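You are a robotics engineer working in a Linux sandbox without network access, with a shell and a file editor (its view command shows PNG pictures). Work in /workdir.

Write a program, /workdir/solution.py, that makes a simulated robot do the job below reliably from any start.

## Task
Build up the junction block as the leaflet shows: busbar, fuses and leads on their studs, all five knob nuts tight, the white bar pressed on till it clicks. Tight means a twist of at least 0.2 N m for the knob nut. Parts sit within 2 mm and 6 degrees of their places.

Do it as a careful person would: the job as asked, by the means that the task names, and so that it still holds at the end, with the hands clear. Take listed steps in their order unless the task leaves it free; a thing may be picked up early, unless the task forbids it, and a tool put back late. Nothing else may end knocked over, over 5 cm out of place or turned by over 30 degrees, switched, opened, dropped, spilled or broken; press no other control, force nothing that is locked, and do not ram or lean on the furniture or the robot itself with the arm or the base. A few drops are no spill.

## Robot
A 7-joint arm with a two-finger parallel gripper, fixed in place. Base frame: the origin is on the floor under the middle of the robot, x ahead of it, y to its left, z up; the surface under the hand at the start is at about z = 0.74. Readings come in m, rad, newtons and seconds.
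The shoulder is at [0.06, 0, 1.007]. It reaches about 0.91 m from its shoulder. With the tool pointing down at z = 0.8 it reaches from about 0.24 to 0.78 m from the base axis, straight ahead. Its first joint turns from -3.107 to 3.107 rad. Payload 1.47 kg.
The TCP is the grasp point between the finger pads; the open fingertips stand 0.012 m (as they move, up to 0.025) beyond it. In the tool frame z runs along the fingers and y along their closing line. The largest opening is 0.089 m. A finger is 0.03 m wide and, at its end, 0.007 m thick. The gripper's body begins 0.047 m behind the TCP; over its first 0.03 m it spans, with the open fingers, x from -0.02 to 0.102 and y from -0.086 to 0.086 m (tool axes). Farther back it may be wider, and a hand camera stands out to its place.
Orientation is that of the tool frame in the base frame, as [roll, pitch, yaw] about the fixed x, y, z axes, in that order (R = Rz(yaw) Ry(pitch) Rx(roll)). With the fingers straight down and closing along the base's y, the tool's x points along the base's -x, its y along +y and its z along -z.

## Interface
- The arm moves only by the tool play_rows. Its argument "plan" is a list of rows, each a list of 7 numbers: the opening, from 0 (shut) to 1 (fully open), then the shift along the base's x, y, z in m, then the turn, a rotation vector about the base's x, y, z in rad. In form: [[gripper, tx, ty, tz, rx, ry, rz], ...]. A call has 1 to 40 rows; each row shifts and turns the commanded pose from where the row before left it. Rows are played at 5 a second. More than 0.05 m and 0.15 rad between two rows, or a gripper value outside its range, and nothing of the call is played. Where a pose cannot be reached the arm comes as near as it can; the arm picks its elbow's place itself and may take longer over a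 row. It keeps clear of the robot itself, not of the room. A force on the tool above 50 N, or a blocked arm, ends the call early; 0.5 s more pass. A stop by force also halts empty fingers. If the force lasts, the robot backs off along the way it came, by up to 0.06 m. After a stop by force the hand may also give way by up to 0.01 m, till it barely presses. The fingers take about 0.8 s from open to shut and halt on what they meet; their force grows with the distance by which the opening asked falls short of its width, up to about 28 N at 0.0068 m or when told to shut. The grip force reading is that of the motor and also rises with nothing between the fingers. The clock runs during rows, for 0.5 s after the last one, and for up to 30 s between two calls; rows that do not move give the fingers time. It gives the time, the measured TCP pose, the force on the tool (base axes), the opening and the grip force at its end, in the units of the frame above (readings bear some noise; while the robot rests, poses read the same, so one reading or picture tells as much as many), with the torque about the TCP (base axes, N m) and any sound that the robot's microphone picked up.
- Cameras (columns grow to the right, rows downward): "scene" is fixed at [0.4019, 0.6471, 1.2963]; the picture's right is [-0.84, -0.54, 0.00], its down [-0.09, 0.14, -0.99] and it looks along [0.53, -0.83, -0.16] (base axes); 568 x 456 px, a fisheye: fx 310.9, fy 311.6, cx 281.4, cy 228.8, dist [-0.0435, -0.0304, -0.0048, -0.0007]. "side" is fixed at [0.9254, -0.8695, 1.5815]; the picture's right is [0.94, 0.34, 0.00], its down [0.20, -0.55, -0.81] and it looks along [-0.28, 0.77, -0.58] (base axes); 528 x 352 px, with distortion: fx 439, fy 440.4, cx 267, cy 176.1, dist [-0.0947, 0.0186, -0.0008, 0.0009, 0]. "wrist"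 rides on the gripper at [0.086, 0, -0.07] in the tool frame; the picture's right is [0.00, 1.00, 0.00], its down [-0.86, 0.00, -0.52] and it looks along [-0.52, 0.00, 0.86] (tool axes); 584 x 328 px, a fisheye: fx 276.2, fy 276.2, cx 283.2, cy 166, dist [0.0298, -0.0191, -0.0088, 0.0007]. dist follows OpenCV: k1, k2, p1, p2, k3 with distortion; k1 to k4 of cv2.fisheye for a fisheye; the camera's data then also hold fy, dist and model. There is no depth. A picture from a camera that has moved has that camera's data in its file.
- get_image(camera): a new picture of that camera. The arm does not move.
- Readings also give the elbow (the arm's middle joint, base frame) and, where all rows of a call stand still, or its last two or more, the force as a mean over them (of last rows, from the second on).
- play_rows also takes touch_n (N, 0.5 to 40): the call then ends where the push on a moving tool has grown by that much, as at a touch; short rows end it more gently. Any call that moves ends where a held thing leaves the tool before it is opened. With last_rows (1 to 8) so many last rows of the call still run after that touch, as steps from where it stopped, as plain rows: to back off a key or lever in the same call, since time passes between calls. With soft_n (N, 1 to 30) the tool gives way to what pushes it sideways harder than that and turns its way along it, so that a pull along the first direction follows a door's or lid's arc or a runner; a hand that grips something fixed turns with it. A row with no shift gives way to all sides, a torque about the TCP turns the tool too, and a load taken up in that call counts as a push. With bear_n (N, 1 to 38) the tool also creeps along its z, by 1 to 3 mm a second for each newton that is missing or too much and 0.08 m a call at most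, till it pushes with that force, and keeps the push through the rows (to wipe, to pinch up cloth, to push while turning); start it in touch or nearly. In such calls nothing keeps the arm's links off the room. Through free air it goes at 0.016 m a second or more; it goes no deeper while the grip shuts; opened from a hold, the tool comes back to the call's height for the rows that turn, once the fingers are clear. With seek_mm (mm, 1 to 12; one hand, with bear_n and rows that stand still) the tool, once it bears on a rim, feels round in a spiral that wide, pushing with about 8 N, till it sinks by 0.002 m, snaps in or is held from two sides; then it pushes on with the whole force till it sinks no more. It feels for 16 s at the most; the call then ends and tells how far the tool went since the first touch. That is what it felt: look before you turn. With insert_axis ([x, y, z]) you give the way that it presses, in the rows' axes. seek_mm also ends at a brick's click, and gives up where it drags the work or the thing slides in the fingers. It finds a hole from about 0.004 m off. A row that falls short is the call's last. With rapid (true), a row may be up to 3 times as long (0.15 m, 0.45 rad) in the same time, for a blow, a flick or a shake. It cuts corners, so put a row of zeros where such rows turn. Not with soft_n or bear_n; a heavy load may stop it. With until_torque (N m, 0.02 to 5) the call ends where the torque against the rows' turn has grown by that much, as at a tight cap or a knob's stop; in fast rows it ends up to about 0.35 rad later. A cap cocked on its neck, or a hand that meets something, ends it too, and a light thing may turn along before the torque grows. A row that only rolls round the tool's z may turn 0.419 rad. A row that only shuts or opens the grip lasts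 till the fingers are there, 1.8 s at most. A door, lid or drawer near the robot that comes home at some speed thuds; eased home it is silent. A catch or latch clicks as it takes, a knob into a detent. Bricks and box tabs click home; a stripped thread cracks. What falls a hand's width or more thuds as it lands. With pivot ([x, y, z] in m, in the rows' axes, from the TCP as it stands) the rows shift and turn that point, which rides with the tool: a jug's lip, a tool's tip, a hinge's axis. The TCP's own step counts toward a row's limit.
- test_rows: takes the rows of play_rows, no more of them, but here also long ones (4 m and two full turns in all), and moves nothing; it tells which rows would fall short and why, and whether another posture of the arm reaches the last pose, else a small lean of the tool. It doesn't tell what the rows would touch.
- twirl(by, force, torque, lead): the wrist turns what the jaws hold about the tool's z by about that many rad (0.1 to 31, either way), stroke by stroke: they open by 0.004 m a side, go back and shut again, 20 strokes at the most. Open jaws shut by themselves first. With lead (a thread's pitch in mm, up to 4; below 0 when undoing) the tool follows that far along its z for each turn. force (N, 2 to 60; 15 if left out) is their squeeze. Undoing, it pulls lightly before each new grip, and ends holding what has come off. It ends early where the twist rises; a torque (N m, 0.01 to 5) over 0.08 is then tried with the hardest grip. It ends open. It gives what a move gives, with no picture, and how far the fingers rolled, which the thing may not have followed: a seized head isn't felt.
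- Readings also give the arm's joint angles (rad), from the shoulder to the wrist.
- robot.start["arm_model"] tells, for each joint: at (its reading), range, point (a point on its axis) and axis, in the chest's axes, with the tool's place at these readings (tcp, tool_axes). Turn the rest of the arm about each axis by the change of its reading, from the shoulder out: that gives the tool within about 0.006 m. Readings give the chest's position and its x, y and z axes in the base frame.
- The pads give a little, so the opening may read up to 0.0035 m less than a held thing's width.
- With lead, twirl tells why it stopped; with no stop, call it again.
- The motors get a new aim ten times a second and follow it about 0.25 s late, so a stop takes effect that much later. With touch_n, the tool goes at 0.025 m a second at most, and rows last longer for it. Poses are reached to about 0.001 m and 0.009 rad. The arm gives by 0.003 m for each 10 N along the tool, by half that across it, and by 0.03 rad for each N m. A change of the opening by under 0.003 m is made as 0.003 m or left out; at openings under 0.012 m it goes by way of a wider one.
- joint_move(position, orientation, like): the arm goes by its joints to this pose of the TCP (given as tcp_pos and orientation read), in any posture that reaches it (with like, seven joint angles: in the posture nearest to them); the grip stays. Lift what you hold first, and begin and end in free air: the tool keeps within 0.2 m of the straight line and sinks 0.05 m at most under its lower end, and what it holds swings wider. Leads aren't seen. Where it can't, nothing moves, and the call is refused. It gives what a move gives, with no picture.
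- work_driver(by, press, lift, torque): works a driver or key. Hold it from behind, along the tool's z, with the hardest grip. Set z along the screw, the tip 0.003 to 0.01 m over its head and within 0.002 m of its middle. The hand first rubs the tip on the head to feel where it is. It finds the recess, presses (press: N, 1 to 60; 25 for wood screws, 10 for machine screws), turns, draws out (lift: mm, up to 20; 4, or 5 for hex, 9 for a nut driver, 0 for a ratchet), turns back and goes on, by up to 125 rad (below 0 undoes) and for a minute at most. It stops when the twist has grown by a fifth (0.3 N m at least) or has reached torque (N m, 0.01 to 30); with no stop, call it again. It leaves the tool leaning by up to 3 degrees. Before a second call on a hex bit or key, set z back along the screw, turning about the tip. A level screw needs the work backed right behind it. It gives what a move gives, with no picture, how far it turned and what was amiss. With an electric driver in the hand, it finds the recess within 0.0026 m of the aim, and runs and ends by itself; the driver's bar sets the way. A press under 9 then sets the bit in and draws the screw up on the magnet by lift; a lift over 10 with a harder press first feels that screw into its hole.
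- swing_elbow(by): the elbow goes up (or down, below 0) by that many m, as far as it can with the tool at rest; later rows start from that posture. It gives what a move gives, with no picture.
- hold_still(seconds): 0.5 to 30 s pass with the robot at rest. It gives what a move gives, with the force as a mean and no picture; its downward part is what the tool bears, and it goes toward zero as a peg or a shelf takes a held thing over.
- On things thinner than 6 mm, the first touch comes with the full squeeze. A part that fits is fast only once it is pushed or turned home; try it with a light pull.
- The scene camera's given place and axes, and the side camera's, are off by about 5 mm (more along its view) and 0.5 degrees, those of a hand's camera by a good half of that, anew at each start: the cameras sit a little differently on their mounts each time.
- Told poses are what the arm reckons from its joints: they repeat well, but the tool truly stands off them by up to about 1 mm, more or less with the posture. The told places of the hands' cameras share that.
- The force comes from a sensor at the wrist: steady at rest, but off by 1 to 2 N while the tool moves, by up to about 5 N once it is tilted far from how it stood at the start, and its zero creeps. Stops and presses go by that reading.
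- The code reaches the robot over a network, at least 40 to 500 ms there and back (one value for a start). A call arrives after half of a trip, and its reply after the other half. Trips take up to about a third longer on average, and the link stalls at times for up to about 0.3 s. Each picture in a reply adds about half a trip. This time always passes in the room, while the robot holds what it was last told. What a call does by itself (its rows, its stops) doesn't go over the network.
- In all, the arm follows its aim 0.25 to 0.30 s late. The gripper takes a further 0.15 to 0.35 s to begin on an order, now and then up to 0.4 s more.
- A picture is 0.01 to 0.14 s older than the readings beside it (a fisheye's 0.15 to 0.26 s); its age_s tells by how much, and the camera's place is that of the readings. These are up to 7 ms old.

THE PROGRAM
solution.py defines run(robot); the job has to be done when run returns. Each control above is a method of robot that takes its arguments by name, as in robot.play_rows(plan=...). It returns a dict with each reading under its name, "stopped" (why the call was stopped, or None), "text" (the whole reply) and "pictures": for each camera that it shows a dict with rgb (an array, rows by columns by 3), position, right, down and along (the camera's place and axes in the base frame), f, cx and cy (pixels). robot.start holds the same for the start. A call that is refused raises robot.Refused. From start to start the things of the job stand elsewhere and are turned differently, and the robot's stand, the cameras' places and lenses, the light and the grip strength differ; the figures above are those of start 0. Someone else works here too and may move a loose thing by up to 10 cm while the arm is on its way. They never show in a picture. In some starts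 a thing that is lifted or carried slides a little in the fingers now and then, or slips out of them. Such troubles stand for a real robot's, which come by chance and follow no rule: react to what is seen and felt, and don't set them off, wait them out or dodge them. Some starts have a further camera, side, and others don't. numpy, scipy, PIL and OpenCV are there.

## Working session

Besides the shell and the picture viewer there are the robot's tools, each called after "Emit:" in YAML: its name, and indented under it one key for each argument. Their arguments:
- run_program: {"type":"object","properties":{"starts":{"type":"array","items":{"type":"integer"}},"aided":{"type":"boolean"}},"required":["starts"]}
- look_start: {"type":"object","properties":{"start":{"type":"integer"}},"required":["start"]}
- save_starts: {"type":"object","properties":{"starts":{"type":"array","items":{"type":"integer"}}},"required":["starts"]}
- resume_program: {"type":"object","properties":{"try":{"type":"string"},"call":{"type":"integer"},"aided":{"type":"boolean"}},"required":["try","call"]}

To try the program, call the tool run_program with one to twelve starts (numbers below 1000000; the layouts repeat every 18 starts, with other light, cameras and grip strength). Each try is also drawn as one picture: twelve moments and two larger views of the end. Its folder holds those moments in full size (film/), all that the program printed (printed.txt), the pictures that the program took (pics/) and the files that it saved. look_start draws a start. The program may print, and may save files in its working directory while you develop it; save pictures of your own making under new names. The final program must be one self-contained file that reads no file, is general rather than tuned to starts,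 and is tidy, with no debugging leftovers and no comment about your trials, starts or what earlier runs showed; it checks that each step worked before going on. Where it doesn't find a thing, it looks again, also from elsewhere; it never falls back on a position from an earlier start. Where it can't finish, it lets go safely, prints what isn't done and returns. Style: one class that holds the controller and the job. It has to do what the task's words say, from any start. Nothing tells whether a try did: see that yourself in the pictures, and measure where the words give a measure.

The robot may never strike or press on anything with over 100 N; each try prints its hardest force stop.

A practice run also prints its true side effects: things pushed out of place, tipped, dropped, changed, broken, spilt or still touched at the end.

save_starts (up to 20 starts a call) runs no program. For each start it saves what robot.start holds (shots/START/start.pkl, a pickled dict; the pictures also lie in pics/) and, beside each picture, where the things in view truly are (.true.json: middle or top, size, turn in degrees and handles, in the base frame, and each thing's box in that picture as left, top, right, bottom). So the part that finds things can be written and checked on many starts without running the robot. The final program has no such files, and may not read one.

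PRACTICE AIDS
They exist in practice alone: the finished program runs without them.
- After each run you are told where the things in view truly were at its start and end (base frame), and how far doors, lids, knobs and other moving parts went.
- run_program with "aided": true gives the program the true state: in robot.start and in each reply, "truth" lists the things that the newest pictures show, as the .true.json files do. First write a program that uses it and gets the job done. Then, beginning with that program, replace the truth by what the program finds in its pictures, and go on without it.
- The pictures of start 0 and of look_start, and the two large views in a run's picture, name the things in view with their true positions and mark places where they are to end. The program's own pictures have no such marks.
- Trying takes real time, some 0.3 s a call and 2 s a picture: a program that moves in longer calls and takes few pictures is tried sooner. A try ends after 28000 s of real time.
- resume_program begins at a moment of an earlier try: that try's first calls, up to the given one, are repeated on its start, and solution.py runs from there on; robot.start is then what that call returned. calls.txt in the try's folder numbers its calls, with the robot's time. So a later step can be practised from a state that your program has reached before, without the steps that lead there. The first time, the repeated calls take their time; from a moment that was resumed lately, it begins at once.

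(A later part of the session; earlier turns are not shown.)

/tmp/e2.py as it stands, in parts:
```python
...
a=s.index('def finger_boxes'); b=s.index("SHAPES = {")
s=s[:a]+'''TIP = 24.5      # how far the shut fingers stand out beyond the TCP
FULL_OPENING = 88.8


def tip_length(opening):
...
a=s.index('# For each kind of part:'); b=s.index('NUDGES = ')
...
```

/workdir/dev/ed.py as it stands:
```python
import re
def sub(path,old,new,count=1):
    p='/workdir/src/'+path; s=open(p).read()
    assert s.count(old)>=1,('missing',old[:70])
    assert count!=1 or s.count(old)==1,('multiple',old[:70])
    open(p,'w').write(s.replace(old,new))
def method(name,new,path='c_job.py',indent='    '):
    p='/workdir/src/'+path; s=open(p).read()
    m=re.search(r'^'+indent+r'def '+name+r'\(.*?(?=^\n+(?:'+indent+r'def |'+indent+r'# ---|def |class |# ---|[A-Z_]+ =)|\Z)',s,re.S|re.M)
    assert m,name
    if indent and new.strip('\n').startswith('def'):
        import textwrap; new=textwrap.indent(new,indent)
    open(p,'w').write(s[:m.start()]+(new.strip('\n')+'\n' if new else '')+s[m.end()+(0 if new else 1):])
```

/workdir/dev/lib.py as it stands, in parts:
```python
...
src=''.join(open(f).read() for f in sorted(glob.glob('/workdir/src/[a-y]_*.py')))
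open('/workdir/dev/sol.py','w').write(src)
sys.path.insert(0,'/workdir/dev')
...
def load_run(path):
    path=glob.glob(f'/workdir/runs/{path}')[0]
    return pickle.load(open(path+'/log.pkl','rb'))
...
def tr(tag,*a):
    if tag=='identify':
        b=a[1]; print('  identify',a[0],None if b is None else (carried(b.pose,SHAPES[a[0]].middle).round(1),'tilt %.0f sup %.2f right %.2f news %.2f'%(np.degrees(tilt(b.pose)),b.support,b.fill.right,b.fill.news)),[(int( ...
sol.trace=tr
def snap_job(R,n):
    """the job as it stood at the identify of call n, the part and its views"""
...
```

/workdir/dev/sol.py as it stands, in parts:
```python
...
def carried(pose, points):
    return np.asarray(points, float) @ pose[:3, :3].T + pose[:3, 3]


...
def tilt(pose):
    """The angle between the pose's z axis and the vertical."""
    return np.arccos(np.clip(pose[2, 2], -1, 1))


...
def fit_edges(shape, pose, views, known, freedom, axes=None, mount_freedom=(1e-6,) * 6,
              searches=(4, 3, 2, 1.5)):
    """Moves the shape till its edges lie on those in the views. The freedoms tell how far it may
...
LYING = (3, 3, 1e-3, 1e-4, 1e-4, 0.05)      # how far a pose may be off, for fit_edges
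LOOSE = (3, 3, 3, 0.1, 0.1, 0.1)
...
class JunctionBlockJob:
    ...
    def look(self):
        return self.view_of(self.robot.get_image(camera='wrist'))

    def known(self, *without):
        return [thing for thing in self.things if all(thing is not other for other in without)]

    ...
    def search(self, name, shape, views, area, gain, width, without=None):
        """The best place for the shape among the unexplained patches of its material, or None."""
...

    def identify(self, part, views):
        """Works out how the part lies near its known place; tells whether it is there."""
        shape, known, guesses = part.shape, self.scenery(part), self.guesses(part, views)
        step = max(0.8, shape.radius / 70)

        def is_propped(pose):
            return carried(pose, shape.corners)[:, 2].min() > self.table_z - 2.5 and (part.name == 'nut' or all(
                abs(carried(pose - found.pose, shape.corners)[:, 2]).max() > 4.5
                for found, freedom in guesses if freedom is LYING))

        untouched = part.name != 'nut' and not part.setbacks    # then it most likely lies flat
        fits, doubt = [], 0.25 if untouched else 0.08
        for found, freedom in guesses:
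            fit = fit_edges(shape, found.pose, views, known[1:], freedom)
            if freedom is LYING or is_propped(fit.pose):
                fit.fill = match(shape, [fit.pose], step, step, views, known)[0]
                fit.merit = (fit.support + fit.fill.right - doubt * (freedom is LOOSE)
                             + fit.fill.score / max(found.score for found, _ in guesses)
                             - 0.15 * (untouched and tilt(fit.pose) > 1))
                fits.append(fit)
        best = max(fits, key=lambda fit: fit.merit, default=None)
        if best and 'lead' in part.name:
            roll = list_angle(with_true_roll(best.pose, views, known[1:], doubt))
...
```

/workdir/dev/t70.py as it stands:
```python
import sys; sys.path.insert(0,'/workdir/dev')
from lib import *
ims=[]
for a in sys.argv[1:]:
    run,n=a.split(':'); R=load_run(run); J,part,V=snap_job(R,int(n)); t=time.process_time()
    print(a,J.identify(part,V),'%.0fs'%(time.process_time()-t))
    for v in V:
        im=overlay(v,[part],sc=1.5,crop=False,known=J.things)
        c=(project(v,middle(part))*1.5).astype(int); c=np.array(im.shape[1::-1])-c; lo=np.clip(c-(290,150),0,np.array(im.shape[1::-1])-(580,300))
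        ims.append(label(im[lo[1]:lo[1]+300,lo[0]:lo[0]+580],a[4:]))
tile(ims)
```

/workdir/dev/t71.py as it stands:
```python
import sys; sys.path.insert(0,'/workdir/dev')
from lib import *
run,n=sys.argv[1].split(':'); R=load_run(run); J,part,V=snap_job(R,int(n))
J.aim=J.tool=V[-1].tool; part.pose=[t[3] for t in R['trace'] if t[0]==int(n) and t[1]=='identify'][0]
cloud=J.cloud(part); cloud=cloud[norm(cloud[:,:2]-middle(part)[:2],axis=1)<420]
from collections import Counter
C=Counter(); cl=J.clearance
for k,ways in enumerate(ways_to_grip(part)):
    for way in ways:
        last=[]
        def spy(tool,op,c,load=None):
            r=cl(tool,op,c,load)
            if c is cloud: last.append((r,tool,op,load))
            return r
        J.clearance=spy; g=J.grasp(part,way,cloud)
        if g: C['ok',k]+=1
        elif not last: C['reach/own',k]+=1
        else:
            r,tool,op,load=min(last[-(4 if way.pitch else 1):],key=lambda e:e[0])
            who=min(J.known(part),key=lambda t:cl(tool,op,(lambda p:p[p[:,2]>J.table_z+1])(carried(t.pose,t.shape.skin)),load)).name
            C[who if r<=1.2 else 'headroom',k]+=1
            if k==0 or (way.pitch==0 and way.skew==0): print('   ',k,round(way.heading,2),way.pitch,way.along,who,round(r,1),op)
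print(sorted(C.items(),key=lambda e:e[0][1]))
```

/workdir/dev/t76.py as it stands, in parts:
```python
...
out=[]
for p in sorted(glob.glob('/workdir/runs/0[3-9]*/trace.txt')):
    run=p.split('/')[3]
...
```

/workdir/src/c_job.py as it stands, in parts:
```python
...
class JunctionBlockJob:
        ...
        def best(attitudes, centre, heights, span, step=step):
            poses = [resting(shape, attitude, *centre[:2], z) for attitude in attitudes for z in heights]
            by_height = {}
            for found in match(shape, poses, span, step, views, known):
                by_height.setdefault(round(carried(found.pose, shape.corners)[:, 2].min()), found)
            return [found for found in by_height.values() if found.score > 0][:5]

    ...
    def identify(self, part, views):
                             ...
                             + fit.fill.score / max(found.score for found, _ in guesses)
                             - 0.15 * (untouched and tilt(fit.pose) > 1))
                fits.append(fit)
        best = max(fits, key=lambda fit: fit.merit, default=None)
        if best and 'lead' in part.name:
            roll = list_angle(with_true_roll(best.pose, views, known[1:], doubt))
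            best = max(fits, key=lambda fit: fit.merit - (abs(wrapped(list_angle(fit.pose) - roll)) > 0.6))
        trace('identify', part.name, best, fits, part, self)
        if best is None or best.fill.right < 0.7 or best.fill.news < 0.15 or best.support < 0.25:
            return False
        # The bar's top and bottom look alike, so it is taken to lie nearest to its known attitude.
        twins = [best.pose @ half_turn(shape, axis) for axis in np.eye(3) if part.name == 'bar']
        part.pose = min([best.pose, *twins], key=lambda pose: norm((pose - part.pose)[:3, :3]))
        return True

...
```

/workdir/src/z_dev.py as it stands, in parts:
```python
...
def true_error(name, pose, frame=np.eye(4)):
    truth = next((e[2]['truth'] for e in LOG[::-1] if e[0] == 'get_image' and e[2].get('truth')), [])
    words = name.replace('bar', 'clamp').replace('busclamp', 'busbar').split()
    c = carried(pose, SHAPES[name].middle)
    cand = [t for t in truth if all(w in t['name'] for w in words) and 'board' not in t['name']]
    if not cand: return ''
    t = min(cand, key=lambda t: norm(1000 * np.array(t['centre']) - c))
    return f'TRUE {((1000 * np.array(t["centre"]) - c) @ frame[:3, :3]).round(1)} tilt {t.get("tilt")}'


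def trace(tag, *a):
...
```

View /workdir/v/a.png

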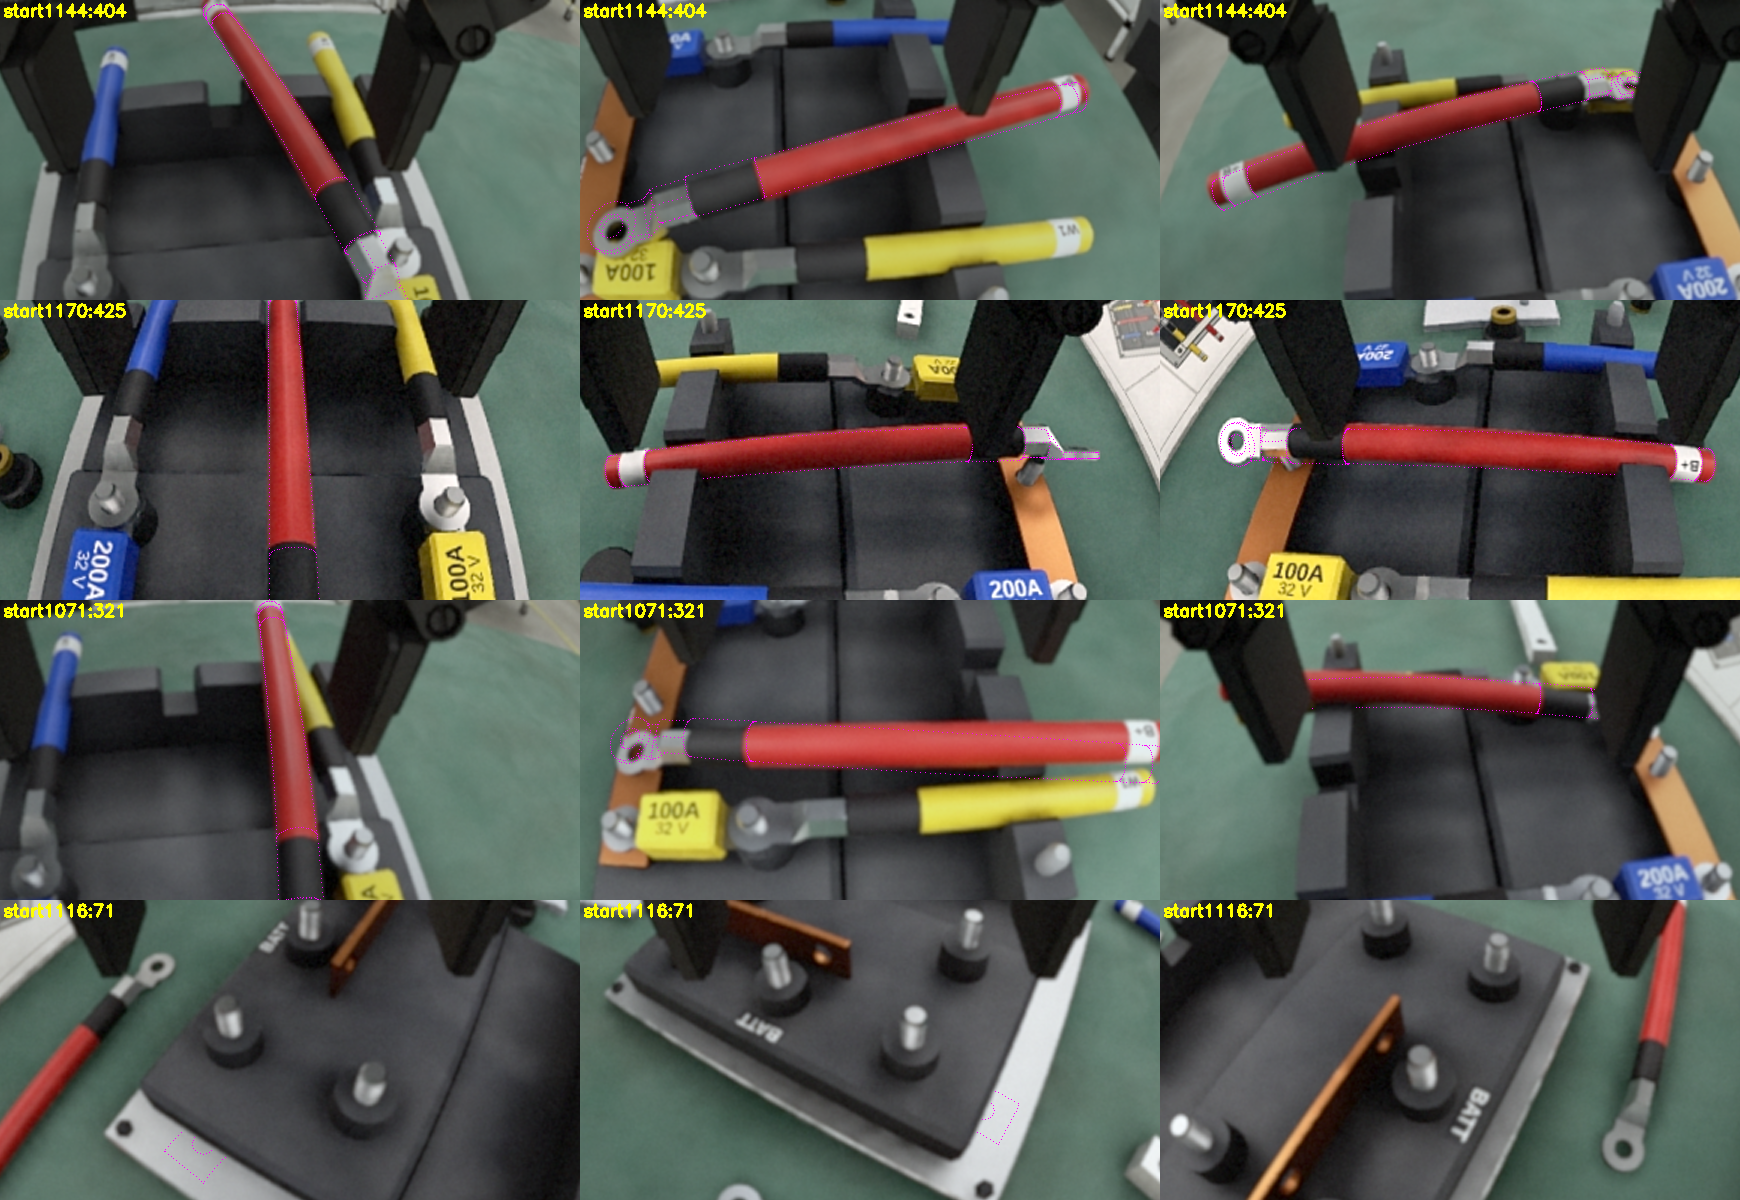

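```bash
cd /workdir; python - <<'E'
import sys; sys.path.insert(0,'/workdir/dev')
from ed import *
sub('c_job.py',"""            fit = fit_edges(shape, found.pose, views, known[1:], freedom)
            if freedom is LYING""","""            searches = (8, 6) * (freedom is LOOSE and part.name != 'nut') + (4, 3, 2, 1.5)
            fit = fit_edges(shape, found.pose, views, known[1:], freedom, searches=searches)
            if freedom is LYING""")
E
cat > dev/t78.py <<'E'
"""replay identify on all disturbed sightings of runs >=058, compare with truth"""
import sys,re; sys.path.insert(0,'/workdir/dev')
from lib import *
import sol
got=[]
sol.trace=lambda tag,*a: got.append(a[1])
part_n,parts=int(sys.argv[2]),int(sys.argv[3]); k=0
for p in sorted(glob.glob(f'/workdir/runs/{sys.argv[1]}')):
    run=p.split('/')[3]; R=load_run(run); lines=open(p+'/trace.txt').read().split('\n')
    for n,things,setbacks in R['snap']:
        if not setbacks and len(sys.argv)<5: continue
        k+=1
        if k%parts!=part_n: continue
        J,part,V=snap_job(R,n); t=time.process_time(); ok=J.identify(part,V); b=got[-1]
        truth=next((e[2]['truth'] for e in R['log'][:n][::-1] if e[0]=='get_image' and e[2].get('truth')),[])
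        words=part.name.replace('bar','clamp').replace('busclamp','busbar').split()
        cand=[x for x in truth if all(w in x['name'] for w in words) and 'board' not in x['name']]
        old=[l for l in lines if l.startswith(f'#{n} ') and 'identify' in l][0]; m=re.search(r'tilt (\S+) list \S+ sup (\S+) right (\S+).*TRUE (\[.*\])',old)
        s='none'
        if b is not None:
            c=carried(b.pose,part.shape.middle); s='tilt %.0f sup %.2f right %.2f news %.2f'%(np.degrees(tilt(b.pose)),b.support,b.fill.right,b.fill.news)
            if cand:
                x=min(cand,key=lambda x:norm(1000*np.array(x['centre'])-c)); s+=' err %.0f T %s'%(norm(1000*np.array(x['centre'])-c),x.get('tilt'))
        print(run[4:],n,part.name,'OK ' if ok else 'NO ',s,'%.0fs'%(time.process_time()-t),'| old',m and (m[1],m[2],m[3],round(float(norm(np.array(m[4][1:-1].split(),float))))),flush=True)
E
(OMP_NUM_THREADS=1 timeout 570 python dev/t78.py '058*' 0 2 > /tmp/a0.txt &
OMP_NUM_THREADS=1 timeout 570 python dev/t78.py '058*' 1 2 > /tmp/a1.txt; wait); sort -k1,1 -k2,2n /tmp/a0.txt /tmp/a1.txt | tr -d "'"
```

```text
start1012 92 busbar OK  tilt 0 sup 0.60 right 0.89 news 0.84 err 1 T 0 8s | old (0.0, 0.61, 0.89, 1)
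start1012 110 busbar OK  tilt 0 sup 0.60 right 0.86 news 0.82 err 1 T 0 7s | old (0.0, 0.60, 0.86, 1)
start1012 157 blue fuse OK  tilt 180 sup 0.35 right 0.83 news 0.53 err 1 T 180 6s | old (180.0, 0.40, 0.83, 1)
start1012 179 blue fuse OK  tilt 90 sup 0.45 right 0.73 news 0.52 err 1 T 90 1s | old (90.0, 0.45, 0.73, 1)
start1012 201 blue fuse OK  tilt 0 sup 0.46 right 0.82 news 0.79 err 1 T 0 1s | old (0.0, 0.46, 0.82, 1)
start1012 248 yellow fuse NO  none 1s | old None
start1012 257 yellow fuse OK  tilt 180 sup 0.41 right 0.87 news 0.80 err 1 T 180 4s | old (180.0, 0.41, 0.87, 1)
start1012 279 yellow fuse OK  tilt 90 sup 0.49 right 0.78 news 0.60 err 1 T 90 1s | old (90.0, 0.49, 0.78, 1)
start1012 302 yellow fuse OK  tilt 0 sup 0.57 right 0.90 news 0.88 err 0 T 0 1s | old (0.0, 0.57, 0.90, 0)
start1012 341 blue lead OK  tilt 0 sup 0.57 right 0.90 news 0.86 err 1 T 0 11s | old (0.1, 0.57, 0.90, 1)
start1012 363 blue lead OK  tilt 0 sup 0.57 right 0.91 news 0.87 err 0 T 0 3s | old (0.1, 0.57, 0.91, 0)
start1012 385 blue lead OK  tilt 135 sup 0.44 right 0.91 news 0.69 err 1 T 147 16s | old (114.3, 0.40, 0.90, 1)
start1012 407 blue lead OK  tilt 120 sup 0.48 right 0.89 news 0.85 err 2 T 150 4s | old (120.0, 0.48, 0.89, 2)
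start1012 422 blue lead OK  tilt 0 sup 0.55 right 0.88 news 0.82 err 1 T 0 13s | old (0.1, 0.55, 0.88, 1)
start1012 446 blue lead OK  tilt 0 sup 0.55 right 0.85 news 0.78 err 1 T 0 13s | old (0.1, 0.55, 0.85, 1)
start1012 467 blue lead OK  tilt 0 sup 0.59 right 0.85 news 0.79 err 2 T 0 4s | old (0.1, 0.59, 0.85, 2)
start1012 586 bar OK  tilt 91 sup 0.51 right 0.86 news 0.70 err 7 T 156 5s | old (87.7, 0.50, 0.83, 9)
start1012 608 bar OK  tilt 0 sup 0.73 right 0.96 news 0.95 err 139 T 156 1s | old (0.0, 0.73, 0.96, 139)
start1012 651 bar OK  tilt 0 sup 0.48 right 0.99 news 0.91 err 1 T 180 6s | old (0.0, 0.47, 0.99, 1)
start1012 673 bar OK  tilt 0 sup 0.57 right 0.95 news 0.93 err 1 T 180 1s | old (0.0, 0.57, 0.95, 1)
start1012 687 bar OK  tilt 90 sup 0.54 right 0.96 news 0.93 err 0 T 90 1s | old (90.0, 0.54, 0.96, 0)
start1012 701 bar OK  tilt 0 sup 0.58 right 0.95 news 0.92 err 0 T 0 1s | old (0.0, 0.58, 0.95, 0)
start1022 123 yellow fuse OK  tilt 0 sup 0.65 right 0.90 news 0.87 err 1 T 0 5s | old (0.0, 0.65, 0.90, 1)
start1022 140 yellow fuse OK  tilt 0 sup 0.62 right 0.90 news 0.88 err 1 T 0 3s | old (0.0, 0.62, 0.90, 1)
start1022 157 yellow fuse OK  tilt 0 sup 0.66 right 0.90 news 0.88 err 0 T 0 4s | old (0.0, 0.66, 0.90, 0)
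start1022 179 yellow fuse OK  tilt 0 sup 0.60 right 0.88 news 0.85 err 1 T 0 1s | old (0.0, 0.60, 0.88, 1)
start1022 281 yellow lead OK  tilt 0 sup 0.76 right 0.90 news 0.84 err 1 T 0 11s | old (0.1, 0.76, 0.90, 1)
start1022 303 yellow lead NO  tilt 54 sup 0.22 right 0.43 news 0.04 err 19 T 150 7s | old (120.0, 0.27, 0.55, 13)
start1022 312 yellow lead OK  tilt 120 sup 0.57 right 0.90 news 0.85 err 1 T 150 8s | old (135.1, 0.61, 0.90, 1)
start1022 327 yellow lead OK  tilt 0 sup 0.73 right 0.90 news 0.85 err 1 T 0 10s | old (0.1, 0.73, 0.90, 1)
start1022 343 yellow lead OK  tilt 0 sup 0.73 right 0.88 news 0.83 err 1 T 0 10s | old (0.1, 0.73, 0.88, 1)
start1022 365 yellow lead OK  tilt 0 sup 0.66 right 0.86 news 0.78 err 1 T 0 8s | old (0.1, 0.66, 0.86, 1)
start1022 412 red lead OK  tilt 120 sup 0.51 right 0.86 news 0.62 err 1 T 94 14s | old (68.3, 0.27, 0.75, 2)
start1022 434 red lead OK  tilt 120 sup 0.45 right 0.87 news 0.83 err 1 T 150 9s | old (120.0, 0.45, 0.87, 1)
start1022 450 red lead OK  tilt 0 sup 0.67 right 0.86 news 0.79 err 1 T 0 8s | old (0.1, 0.67, 0.86, 1)
start1029 111 busbar OK  tilt 0 sup 0.64 right 0.85 news 0.73 err 1 T 0 6s | old (3.9, 0.79, 0.87, 1)
start1029 133 busbar OK  tilt 0 sup 0.61 right 0.88 news 0.85 err 1 T 0 2s | old (0.0, 0.61, 0.88, 1)
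start1029 155 busbar OK  tilt 0 sup 0.62 right 0.90 news 0.82 err 1 T 180 8s | old (2.1, 0.72, 0.91, 1)
start1029 166 busbar OK  tilt 0 sup 0.57 right 0.91 news 0.85 err 1 T 180 9s | old (1.0, 0.86, 0.92, 1)
start1029 177 busbar OK  tilt 0 sup 0.51 right 0.91 news 0.85 err 1 T 180 9s | old (0.0, 0.51, 0.91, 1)
start1029 188 busbar OK  tilt 0 sup 0.53 right 0.91 news 0.85 err 1 T 180 7s | old (1.0, 0.85, 0.92, 1)
start1029 199 busbar OK  tilt 0 sup 0.52 right 0.91 news 0.85 err 1 T 180 8s | old (0.0, 0.52, 0.91, 1)
start1029 210 busbar OK  tilt 0 sup 0.52 right 0.91 news 0.85 err 1 T 180 8s | old (1.6, 0.84, 0.92, 1)
start1029 221 busbar OK  tilt 0 sup 0.56 right 0.91 news 0.84 err 1 T 180 7s | old (0.0, 0.56, 0.91, 1)
start1029 232 busbar OK  tilt 0 sup 0.51 right 0.92 news 0.85 err 1 T 180 8s | old (0.0, 0.51, 0.92, 1)
start1029 243 busbar OK  tilt 0 sup 0.54 right 0.92 news 0.85 err 1 T 180 7s | old (0.0, 0.54, 0.92, 1)
start1029 254 busbar OK  tilt 0 sup 0.51 right 0.91 news 0.85 err 1 T 180 8s | old (0.0, 0.51, 0.91, 1)
start1029 265 busbar OK  tilt 0 sup 0.51 right 0.91 news 0.85 err 1 T 180 9s | old (0.0, 0.51, 0.91, 1)
start1029 276 busbar OK  tilt 0 sup 0.50 right 0.91 news 0.85 err 1 T 180 9s | old (0.0, 0.50, 0.91, 1)
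start1029 287 busbar OK  tilt 0 sup 0.59 right 0.91 news 0.85 err 1 T 180 8s | old (1.7, 0.82, 0.92, 1)
start1029 298 busbar OK  tilt 0 sup 0.54 right 0.91 news 0.85 err 1 T 180 7s | old (1.4, 0.83, 0.92, 1)
start1029 309 busbar OK  tilt 0 sup 0.52 right 0.92 news 0.85 err 1 T 180 8s | old (0.0, 0.52, 0.92, 1)
start1071 92 busbar OK  tilt 4 sup 0.60 right 0.91 news 0.87 err 1 T 4 6s | old (4.1, 0.61, 0.92, 1)
start1071 164 yellow fuse OK  tilt 0 sup 0.45 right 0.94 news 0.69 err 0 T 0 5s | old (0.0, 0.45, 0.94, 0)
start1071 237 yellow lead OK  tilt 163 sup 0.60 right 0.88 news 0.65 err 1 T 159 17s | old (56.2, 0.56, 0.88, 0)
start1071 259 yellow lead OK  tilt 180 sup 0.62 right 0.86 news 0.78 err 0 T 180 3s | old (179.9, 0.62, 0.86, 0)
start1071 274 yellow lead OK  tilt 0 sup 0.70 right 0.90 news 0.85 err 1 T 0 9s | old (0.1, 0.70, 0.90, 1)
start1071 321 red lead OK  tilt 5 sup 0.41 right 0.83 news 0.67 err 1 T 7 15s | old (59.2, 0.12, 0.76, 4)
start1071 330 red lead OK  tilt 5 sup 0.37 right 0.77 news 0.51 err 7 T 7 16s | old (61.8, 0.19, 0.55, 90)
start1071 348 red lead OK  tilt 8 sup 0.43 right 0.82 news 0.68 err 1 T 7 15s | old None
start1071 378 red lead OK  tilt 6 sup 0.47 right 0.84 news 0.72 err 3 T 7 14s | old None
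start1103 70 busbar OK  tilt 10 sup 0.67 right 0.94 news 0.93 err 2 T 10 7s | old (10.1, 0.70, 0.94, 2)
start1103 118 blue fuse OK  tilt 180 sup 0.48 right 0.85 news 0.57 err 2 T 180 5s | old (180.0, 0.48, 0.85, 2)
start1103 140 blue fuse OK  tilt 90 sup 0.53 right 0.74 news 0.56 err 2 T 90 1s | old (90.0, 0.53, 0.74, 2)
start1103 154 blue fuse OK  tilt 90 sup 0.47 right 0.79 news 0.66 err 2 T 90 1s | old (90.0, 0.47, 0.79, 2)
start1103 168 blue fuse OK  tilt 90 sup 0.52 right 0.79 news 0.67 err 2 T 90 1s | old (90.0, 0.52, 0.79, 2)
start1103 190 blue fuse OK  tilt 0 sup 0.62 right 0.83 news 0.80 err 2 T 0 1s | old (0.0, 0.62, 0.83, 2)
start1103 238 yellow fuse NO  none 1s | old None
start1103 247 yellow fuse OK  tilt 180 sup 0.51 right 0.89 news 0.64 err 3 T 180 3s | old (180.0, 0.51, 0.89, 3)
start1103 269 yellow fuse OK  tilt 180 sup 0.59 right 0.89 news 0.82 err 2 T 180 1s | old (180.0, 0.59, 0.89, 2)
start1103 291 yellow fuse OK  tilt 90 sup 0.56 right 0.79 news 0.61 err 2 T 90 1s | old (90.0, 0.56, 0.79, 2)
start1103 313 yellow fuse OK  tilt 0 sup 0.63 right 0.89 news 0.86 err 2 T 0 1s | old (0.0, 0.63, 0.89, 2)
start1103 477 red lead OK  tilt 60 sup 0.33 right 0.74 news 0.60 err 7 T 0 11s | old (0.1, 0.34, 0.78, 5)
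start1103 546 bar OK  tilt 0 sup 0.47 right 0.94 news 0.82 err 2 T 2 4s | old (2.9, 0.69, 0.94, 3)
start1104 70 busbar OK  tilt 0 sup 0.60 right 0.90 news 0.86 err 1 T 180 6s | old (0.0, 0.61, 0.90, 1)
start1104 117 blue fuse NO  none 1s | old None
start1104 126 blue fuse OK  tilt 0 sup 0.52 right 0.77 news 0.72 err 1 T 0 5s | old (0.0, 0.52, 0.77, 1)
start1104 137 blue fuse OK  tilt 0 sup 0.49 right 0.77 news 0.73 err 1 T 0 4s | old (0.0, 0.49, 0.77, 1)
start1104 148 blue fuse OK  tilt 0 sup 0.54 right 0.77 news 0.72 err 1 T 0 4s | old (0.0, 0.54, 0.77, 1)
start1104 159 blue fuse OK  tilt 0 sup 0.46 right 0.77 news 0.71 err 1 T 0 4s | old (0.0, 0.46, 0.77, 1)
start1104 170 blue fuse OK  tilt 0 sup 0.52 right 0.78 news 0.72 err 1 T 0 4s | old (0.0, 0.52, 0.78, 1)
start1104 181 blue fuse OK  tilt 0 sup 0.49 right 0.76 news 0.72 err 1 T 0 4s | old (0.0, 0.49, 0.76, 1)
start1104 192 blue fuse OK  tilt 0 sup 0.49 right 0.77 news 0.72 err 1 T 0 4s | old (0.0, 0.49, 0.77, 1)
start1104 203 blue fuse OK  tilt 0 sup 0.48 right 0.77 news 0.72 err 1 T 0 4s | old (0.0, 0.48, 0.77, 1)
start1104 214 blue fuse OK  tilt 0 sup 0.48 right 0.77 news 0.72 err 1 T 0 4s | old (0.0, 0.48, 0.77, 1)
start1104 225 blue fuse OK  tilt 0 sup 0.63 right 0.78 news 0.74 err 1 T 0 4s | old (0.0, 0.63, 0.78, 1)
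start1104 236 blue fuse OK  tilt 0 sup 0.57 right 0.78 news 0.73 err 1 T 0 5s | old (0.0, 0.57, 0.78, 1)
start1104 247 blue fuse OK  tilt 0 sup 0.56 right 0.78 news 0.73 err 1 T 0 4s | old (0.0, 0.56, 0.78, 1)
start1104 258 blue fuse OK  tilt 0 sup 0.50 right 0.77 news 0.73 err 1 T 0 4s | old (0.0, 0.50, 0.77, 1)
start1104 269 blue fuse OK  tilt 0 sup 0.51 right 0.77 news 0.72 err 1 T 0 5s | old (0.0, 0.51, 0.77, 1)
start1104 280 blue fuse OK  tilt 0 sup 0.59 right 0.77 news 0.73 err 1 T 0 4s | old (0.0, 0.59, 0.77, 1)
start1104 291 blue fuse OK  tilt 0 sup 0.51 right 0.77 news 0.72 err 1 T 0 5s | old (0.0, 0.51, 0.77, 1)
start1104 302 blue fuse OK  tilt 0 sup 0.59 right 0.78 news 0.73 err 1 T 0 4s | old (0.0, 0.59, 0.78, 1)
start1104 313 blue fuse OK  tilt 0 sup 0.60 right 0.77 news 0.73 err 1 T 0 5s | old (0.0, 0.60, 0.77, 1)
start1104 324 blue fuse OK  tilt 0 sup 0.48 right 0.77 news 0.72 err 1 T 0 4s | old (0.0, 0.48, 0.77, 1)
start1116 71 busbar NO  tilt 90 sup 0.39 right 0.55 news 0.24 err 5 T 90 6s | old None
start1116 80 busbar NO  tilt 90 sup 0.48 right 0.68 news 0.44 err 1 T 90 4s | old None
start1116 98 busbar OK  tilt 90 sup 0.53 right 0.71 news 0.51 err 1 T 90 4s | old None
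start1116 128 busbar NO  tilt 90 sup 0.52 right 0.65 news 0.37 err 1 T 90 5s | old None
start1141 97 blue fuse OK  tilt 0 sup 0.34 right 0.87 news 0.56 err 3 T 0 5s | old (0.0, 0.34, 0.87, 3)
start1141 195 blue lead OK  tilt 166 sup 0.54 right 0.87 news 0.62 err 1 T 160 16s | old (69.2, 0.48, 0.87, 1)
start1141 217 blue lead OK  tilt 120 sup 0.48 right 0.89 news 0.82 err 2 T 150 2s | old (120.0, 0.48, 0.89, 2)
start1141 232 blue lead OK  tilt 0 sup 0.66 right 0.88 news 0.80 err 2 T 0 2s | old (0.1, 0.66, 0.88, 2)
start1141 279 yellow lead OK  tilt 131 sup 0.64 right 0.83 news 0.57 err 2 T 137 11s | old (60.4, 0.61, 0.80, 2)
start1141 294 yellow lead OK  tilt 123 sup 0.61 right 0.84 news 0.64 err 1 T 136 11s | old (58.0, 0.62, 0.86, 2)
start1141 309 yellow lead OK  tilt 130 sup 0.66 right 0.84 news 0.61 err 1 T 134 11s | old (119.6, 0.63, 0.85, 1)
start1141 323 yellow lead OK  tilt 100 sup 0.58 right 0.83 news 0.59 err 2 T 92 11s | old (60.2, 0.60, 0.80, 2)
start1141 338 yellow lead OK  tilt 103 sup 0.61 right 0.84 news 0.60 err 2 T 90 11s | old (64.0, 0.61, 0.81, 2)
start1141 353 yellow lead OK  tilt 67 sup 0.74 right 0.83 news 0.59 err 2 T 68 12s | old (58.0, 0.71, 0.81, 2)
start1141 368 yellow lead OK  tilt 126 sup 0.67 right 0.85 news 0.60 err 2 T 130 10s | old (118.1, 0.68, 0.85, 2)
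start1141 383 yellow lead OK  tilt 128 sup 0.60 right 0.86 news 0.64 err 2 T 143 12s | old (63.3, 0.65, 0.87, 2)
start1141 398 yellow lead OK  tilt 130 sup 0.67 right 0.84 news 0.61 err 1 T 134 11s | old (128.4, 0.66, 0.84, 1)
start1141 420 yellow lead OK  tilt 180 sup 0.74 right 0.88 news 0.80 err 2 T 180 3s | old (179.9, 0.74, 0.88, 2)
start1141 435 yellow lead OK  tilt 0 sup 0.73 right 0.89 news 0.82 err 2 T 0 8s | old (0.1, 0.73, 0.89, 2)
start1141 504 red lead NO  tilt 52 sup 0.26 right 0.62 news 0.25 err 6 T 22 17s | old (12.5, 0.33, 0.65, 5)
start1141 513 red lead NO  tilt 51 sup 0.27 right 0.64 news 0.31 err 5 T 22 12s | old (56.7, 0.31, 0.65, 8)
start1141 531 red lead OK  tilt 22 sup 0.69 right 0.87 news 0.69 err 2 T 22 14s | old (20.6, 0.69, 0.86, 2)
start1141 553 red lead OK  tilt 0 sup 0.68 right 0.86 news 0.80 err 2 T 0 2s | old (0.1, 0.68, 0.86, 2)
start1141 601 bar OK  tilt 85 sup 0.75 right 0.95 news 0.84 err 2 T 83 4s | old (84.6, 0.74, 0.94, 2)
start1141 623 bar OK  tilt 90 sup 0.73 right 0.95 news 0.90 err 1 T 90 3s | old (90.0, 0.70, 0.95, 1)
start1141 637 bar OK  tilt 0 sup 0.73 right 0.94 news 0.89 err 2 T 0 2s | old (0.0, 0.73, 0.94, 2)
start1144 70 busbar OK  tilt 0 sup 0.67 right 0.89 news 0.86 err 1 T 180 7s | old (0.0, 0.66, 0.89, 1)
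start1144 117 blue fuse OK  tilt 9 sup 0.67 right 0.79 news 0.54 err 1 T 9 4s | old (9.1, 0.67, 0.79, 1)
start1144 164 yellow fuse NO  none 1s | old None
start1144 173 yellow fuse OK  tilt 180 sup 0.51 right 0.87 news 0.80 err 1 T 180 3s | old (180.0, 0.51, 0.87, 1)
start1144 195 yellow fuse OK  tilt 180 sup 0.54 right 0.85 news 0.76 err 1 T 180 1s | old (180.0, 0.54, 0.85, 1)
start1144 217 yellow fuse OK  tilt 90 sup 0.50 right 0.77 news 0.58 err 1 T 90 1s | old (90.0, 0.50, 0.77, 1)
start1144 240 yellow fuse OK  tilt 0 sup 0.46 right 0.87 news 0.83 err 2 T 0 1s | old (0.0, 0.46, 0.87, 2)
start1144 335 yellow lead OK  tilt 46 sup 0.53 right 0.89 news 0.57 err 1 T 44 14s | old (51.1, 0.50, 0.90, 1)
start1144 357 yellow lead OK  tilt 0 sup 0.63 right 0.89 news 0.82 err 1 T 0 3s | old (0.1, 0.63, 0.89, 1)
start1144 404 red lead OK  tilt 0 sup 0.26 right 0.84 news 0.62 err 1 T 2 14s | old (62.0, 0.17, 0.69, 3)
start1144 413 red lead OK  tilt 0 sup 0.27 right 0.84 news 0.61 err 1 T 2 20s | old (57.5, 0.15, 0.68, 6)
start1144 431 red lead OK  tilt 0 sup 0.25 right 0.85 news 0.62 err 1 T 2 15s | old (64.0, 0.14, 0.69, 5)
start1144 464 red lead OK  tilt 0 sup 0.33 right 0.86 news 0.64 err 1 T 2 17s | old (56.3, 0.20, 0.68, 8)
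start1170 119 blue fuse NO  tilt 90 sup 0.23 right 0.62 news 0.29 err 4 T 154 5s | old None
start1170 128 blue fuse OK  tilt 154 sup 0.58 right 0.86 news 0.78 err 1 T 154 5s | old (154.0, 0.58, 0.86, 1)
start1170 150 blue fuse OK  tilt 180 sup 0.56 right 0.84 news 0.74 err 1 T 180 1s | old (180.0, 0.56, 0.84, 1)
start1170 172 blue fuse OK  tilt 90 sup 0.55 right 0.74 news 0.51 err 1 T 90 1s | old (90.0, 0.55, 0.74, 1)
start1170 194 blue fuse OK  tilt 0 sup 0.53 right 0.82 news 0.75 err 0 T 0 1s | old (0.0, 0.53, 0.82, 0)
start1170 241 yellow fuse OK  tilt 13 sup 0.64 right 0.89 news 0.65 err 1 T 13 6s | old (13.0, 0.63, 0.89, 1)
start1170 263 yellow fuse OK  tilt 0 sup 0.55 right 0.88 news 0.83 err 0 T 0 1s | old (0.0, 0.55, 0.88, 0)
start1170 338 yellow lead OK  tilt 161 sup 0.68 right 0.89 news 0.71 err 1 T 161 15s | old (18.2, 0.55, 0.87, 0)
start1170 360 yellow lead OK  tilt 180 sup 0.72 right 0.89 news 0.81 err 1 T 180 2s | old (179.9, 0.72, 0.89, 1)
start1170 376 yellow lead OK  tilt 0 sup 0.65 right 0.89 news 0.82 err 1 T 0 8s | old (0.1, 0.65, 0.89, 1)
start1170 425 red lead OK  tilt 49 sup 0.56 right 0.87 news 0.73 err 1 T 40 15s | old (60.6, 0.30, 0.65, 23)
start1170 434 red lead OK  tilt 48 sup 0.56 right 0.86 news 0.72 err 1 T 40 15s | old (49.1, 0.28, 0.64, 29)
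start1170 452 red lead OK  tilt 49 sup 0.56 right 0.88 news 0.74 err 1 T 40 15s | old (57.6, 0.35, 0.65, 22)
start1170 482 red lead OK  tilt 44 sup 0.58 right 0.89 news 0.73 err 1 T 40 15s | old (64.8, 0.24, 0.65, 26)
start1179 117 blue fuse OK  tilt 0 sup 0.53 right 0.79 news 0.50 err 1 T 0 5s | old (0.0, 0.53, 0.79, 1)
start1179 133 blue fuse OK  tilt 0 sup 0.60 right 0.84 news 0.80 err 1 T 0 3s | old (0.0, 0.60, 0.84, 1)
start1179 205 blue lead OK  tilt 165 sup 0.56 right 0.87 news 0.76 err 2 T 164 12s | old (168.4, 0.35, 0.84, 4)
start1179 219 blue lead OK  tilt 165 sup 0.56 right 0.86 news 0.76 err 1 T 164 14s | old (165.6, 0.56, 0.86, 2)
start1179 241 blue lead OK  tilt 180 sup 0.50 right 0.87 news 0.80 err 1 T 180 2s | old (179.9, 0.50, 0.87, 1)
start1179 257 blue lead OK  tilt 0 sup 0.57 right 0.86 news 0.79 err 1 T 0 2s | old (0.1, 0.57, 0.86, 1)
start1179 305 yellow lead OK  tilt 120 sup 0.64 right 0.87 news 0.84 err 2 T 120 8s | old (0.1, 0.55, 0.81, 2)
start135 149 busbar OK  tilt 9 sup 0.72 right 0.85 news 0.81 err 1 T 9 7s | old (8.8, 0.72, 0.85, 1)
start135 172 busbar OK  tilt 0 sup 0.39 right 0.81 news 0.77 err 7 T 6 2s | old (0.0, 0.39, 0.81, 7)
start135 219 blue fuse NO  none 1s | old None
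start135 228 blue fuse OK  tilt 0 sup 0.61 right 0.73 news 0.67 err 1 T 0 3s | old (0.0, 0.61, 0.73, 1)
start135 275 yellow fuse OK  tilt 171 sup 0.53 right 0.86 news 0.69 err 1 T 173 5s | old (172.6, 0.52, 0.85, 1)
start135 297 yellow fuse OK  tilt 180 sup 0.63 right 0.87 news 0.77 err 1 T 180 1s | old (180.0, 0.63, 0.87, 1)
start135 319 yellow fuse OK  tilt 90 sup 0.47 right 0.76 news 0.55 err 1 T 90 1s | old (90.0, 0.47, 0.76, 1)
start135 341 yellow fuse OK  tilt 0 sup 0.43 right 0.87 news 0.82 err 1 T 0 1s | old (0.0, 0.43, 0.87, 1)
start135 388 blue lead NO  tilt 1 sup 0.30 right 0.69 news 0.18 err 56 T 161 13s | old (60.8, 0.25, 0.73, 61)
start135 397 blue lead OK  tilt 165 sup 0.53 right 0.85 news 0.75 err 1 T 161 12s | old (164.9, 0.53, 0.85, 1)
start135 419 blue lead OK  tilt 120 sup 0.47 right 0.88 news 0.83 err 1 T 150 8s | old (120.0, 0.47, 0.88, 1)
start135 481 yellow lead OK  tilt 0 sup 0.69 right 0.86 news 0.76 err 1 T 0 9s | old (0.1, 0.69, 0.86, 1)
start135 575 bar NO  tilt 7 sup 0.17 right 0.72 news 0.47 err 16 T 5 3s | old (90.0, 0.14, 0.64, 14)
```

```bash
cd /workdir; python - <<'E'
import sys; sys.path.insert(0,'/workdir/dev')
from ed import *
sub('c_job.py',"""        if best is None or best.fill.right < 0.7 or best.fill.news < 0.15 or best.support < 0.25:
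""","""        if (best is None or best.support < 0.25 or best.fill.news < 0.15
                or best.fill.right < (0.6 if best.support > 0.45 else 0.7)):
""")
E
export OMP_NUM_THREADS=1; timeout 200 python dev/t71.py 058_start1029:177 | tail -15;  timeout 200 python dev/t71.py 058_start1104:126 | tail -12; timeout 200 python dev/t70.py 058_start1029:177 058_start1104:126
```

```text
    0 1.08 0 0 block 0.0 26.0
    0 4.23 0 0 block 0.0 26.0
    1 1.08 0 0 block 0.0 26.0
    1 1.08 0 -25 block 0.0 26.0
    1 1.08 0 25 block 0.0 26.0
    1 4.23 0 0 block 0.0 26.0
    1 4.23 0 -25 block 0.0 26.0
    1 4.23 0 25 block 0.0 26.0
[(('block', 0), 2), (('block', 1), 22), (('reach/own', 1), 2), (('reach/own', 2), 6), (('block', 2), 6), (('block', 3), 77), (('reach/own', 3), 19), (('block', 4), 29), (('reach/own', 4), 19), (('block', 5), 24), (('reach/own', 5), 24), (('block', 6), 12), (('reach/own', 6), 12)]
    0 5.66 0 0 board 0.0 25.0
    1 5.66 0 0 board 0.0 25.0
    1 5.66 0 -8 board 0.0 25.0
    1 5.66 0 8 board 0.0 25.0
[(('reach/own', 0), 1), (('board', 0), 1), (('reach/own', 1), 12), (('board', 1), 12), (('reach/own', 2), 6), (('board', 2), 1), (('block', 2), 5), (('block', 3), 48), (('reach/own', 3), 24), (('board', 3), 23), (('busbar', 3), 1), (('reach/own', 4), 18), (('block', 4), 26), (('board', 4), 4), (('block', 5), 41), (('board', 5), 7), (('block', 6), 16), (('reach/own', 6), 6), (('board', 6), 2)]
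  identify busbar (array([ 539.2, -476.9,  771.2]), 'tilt 0 sup 0.51 right 0.91 news 0.85') [(0, 770, 0.51, 2.43), (28, 767, 0.58, 2.29), (0, 767, 0.48, 2.29), (45, 765, 0.42, 2.11)]
058_start1029:177 True 7s
  identify blue fuse (array([ 588.3, -138.2,  746.4]), 'tilt 0 sup 0.52 right 0.77 news 0.72') [(0, 740, 0.52, 2.27), (4, 743, 0.42, 2.0), (179, 753, 0.26, 1.87), (0, 745, 0.31, 1.85)]
058_start1104:126 True 4s
```

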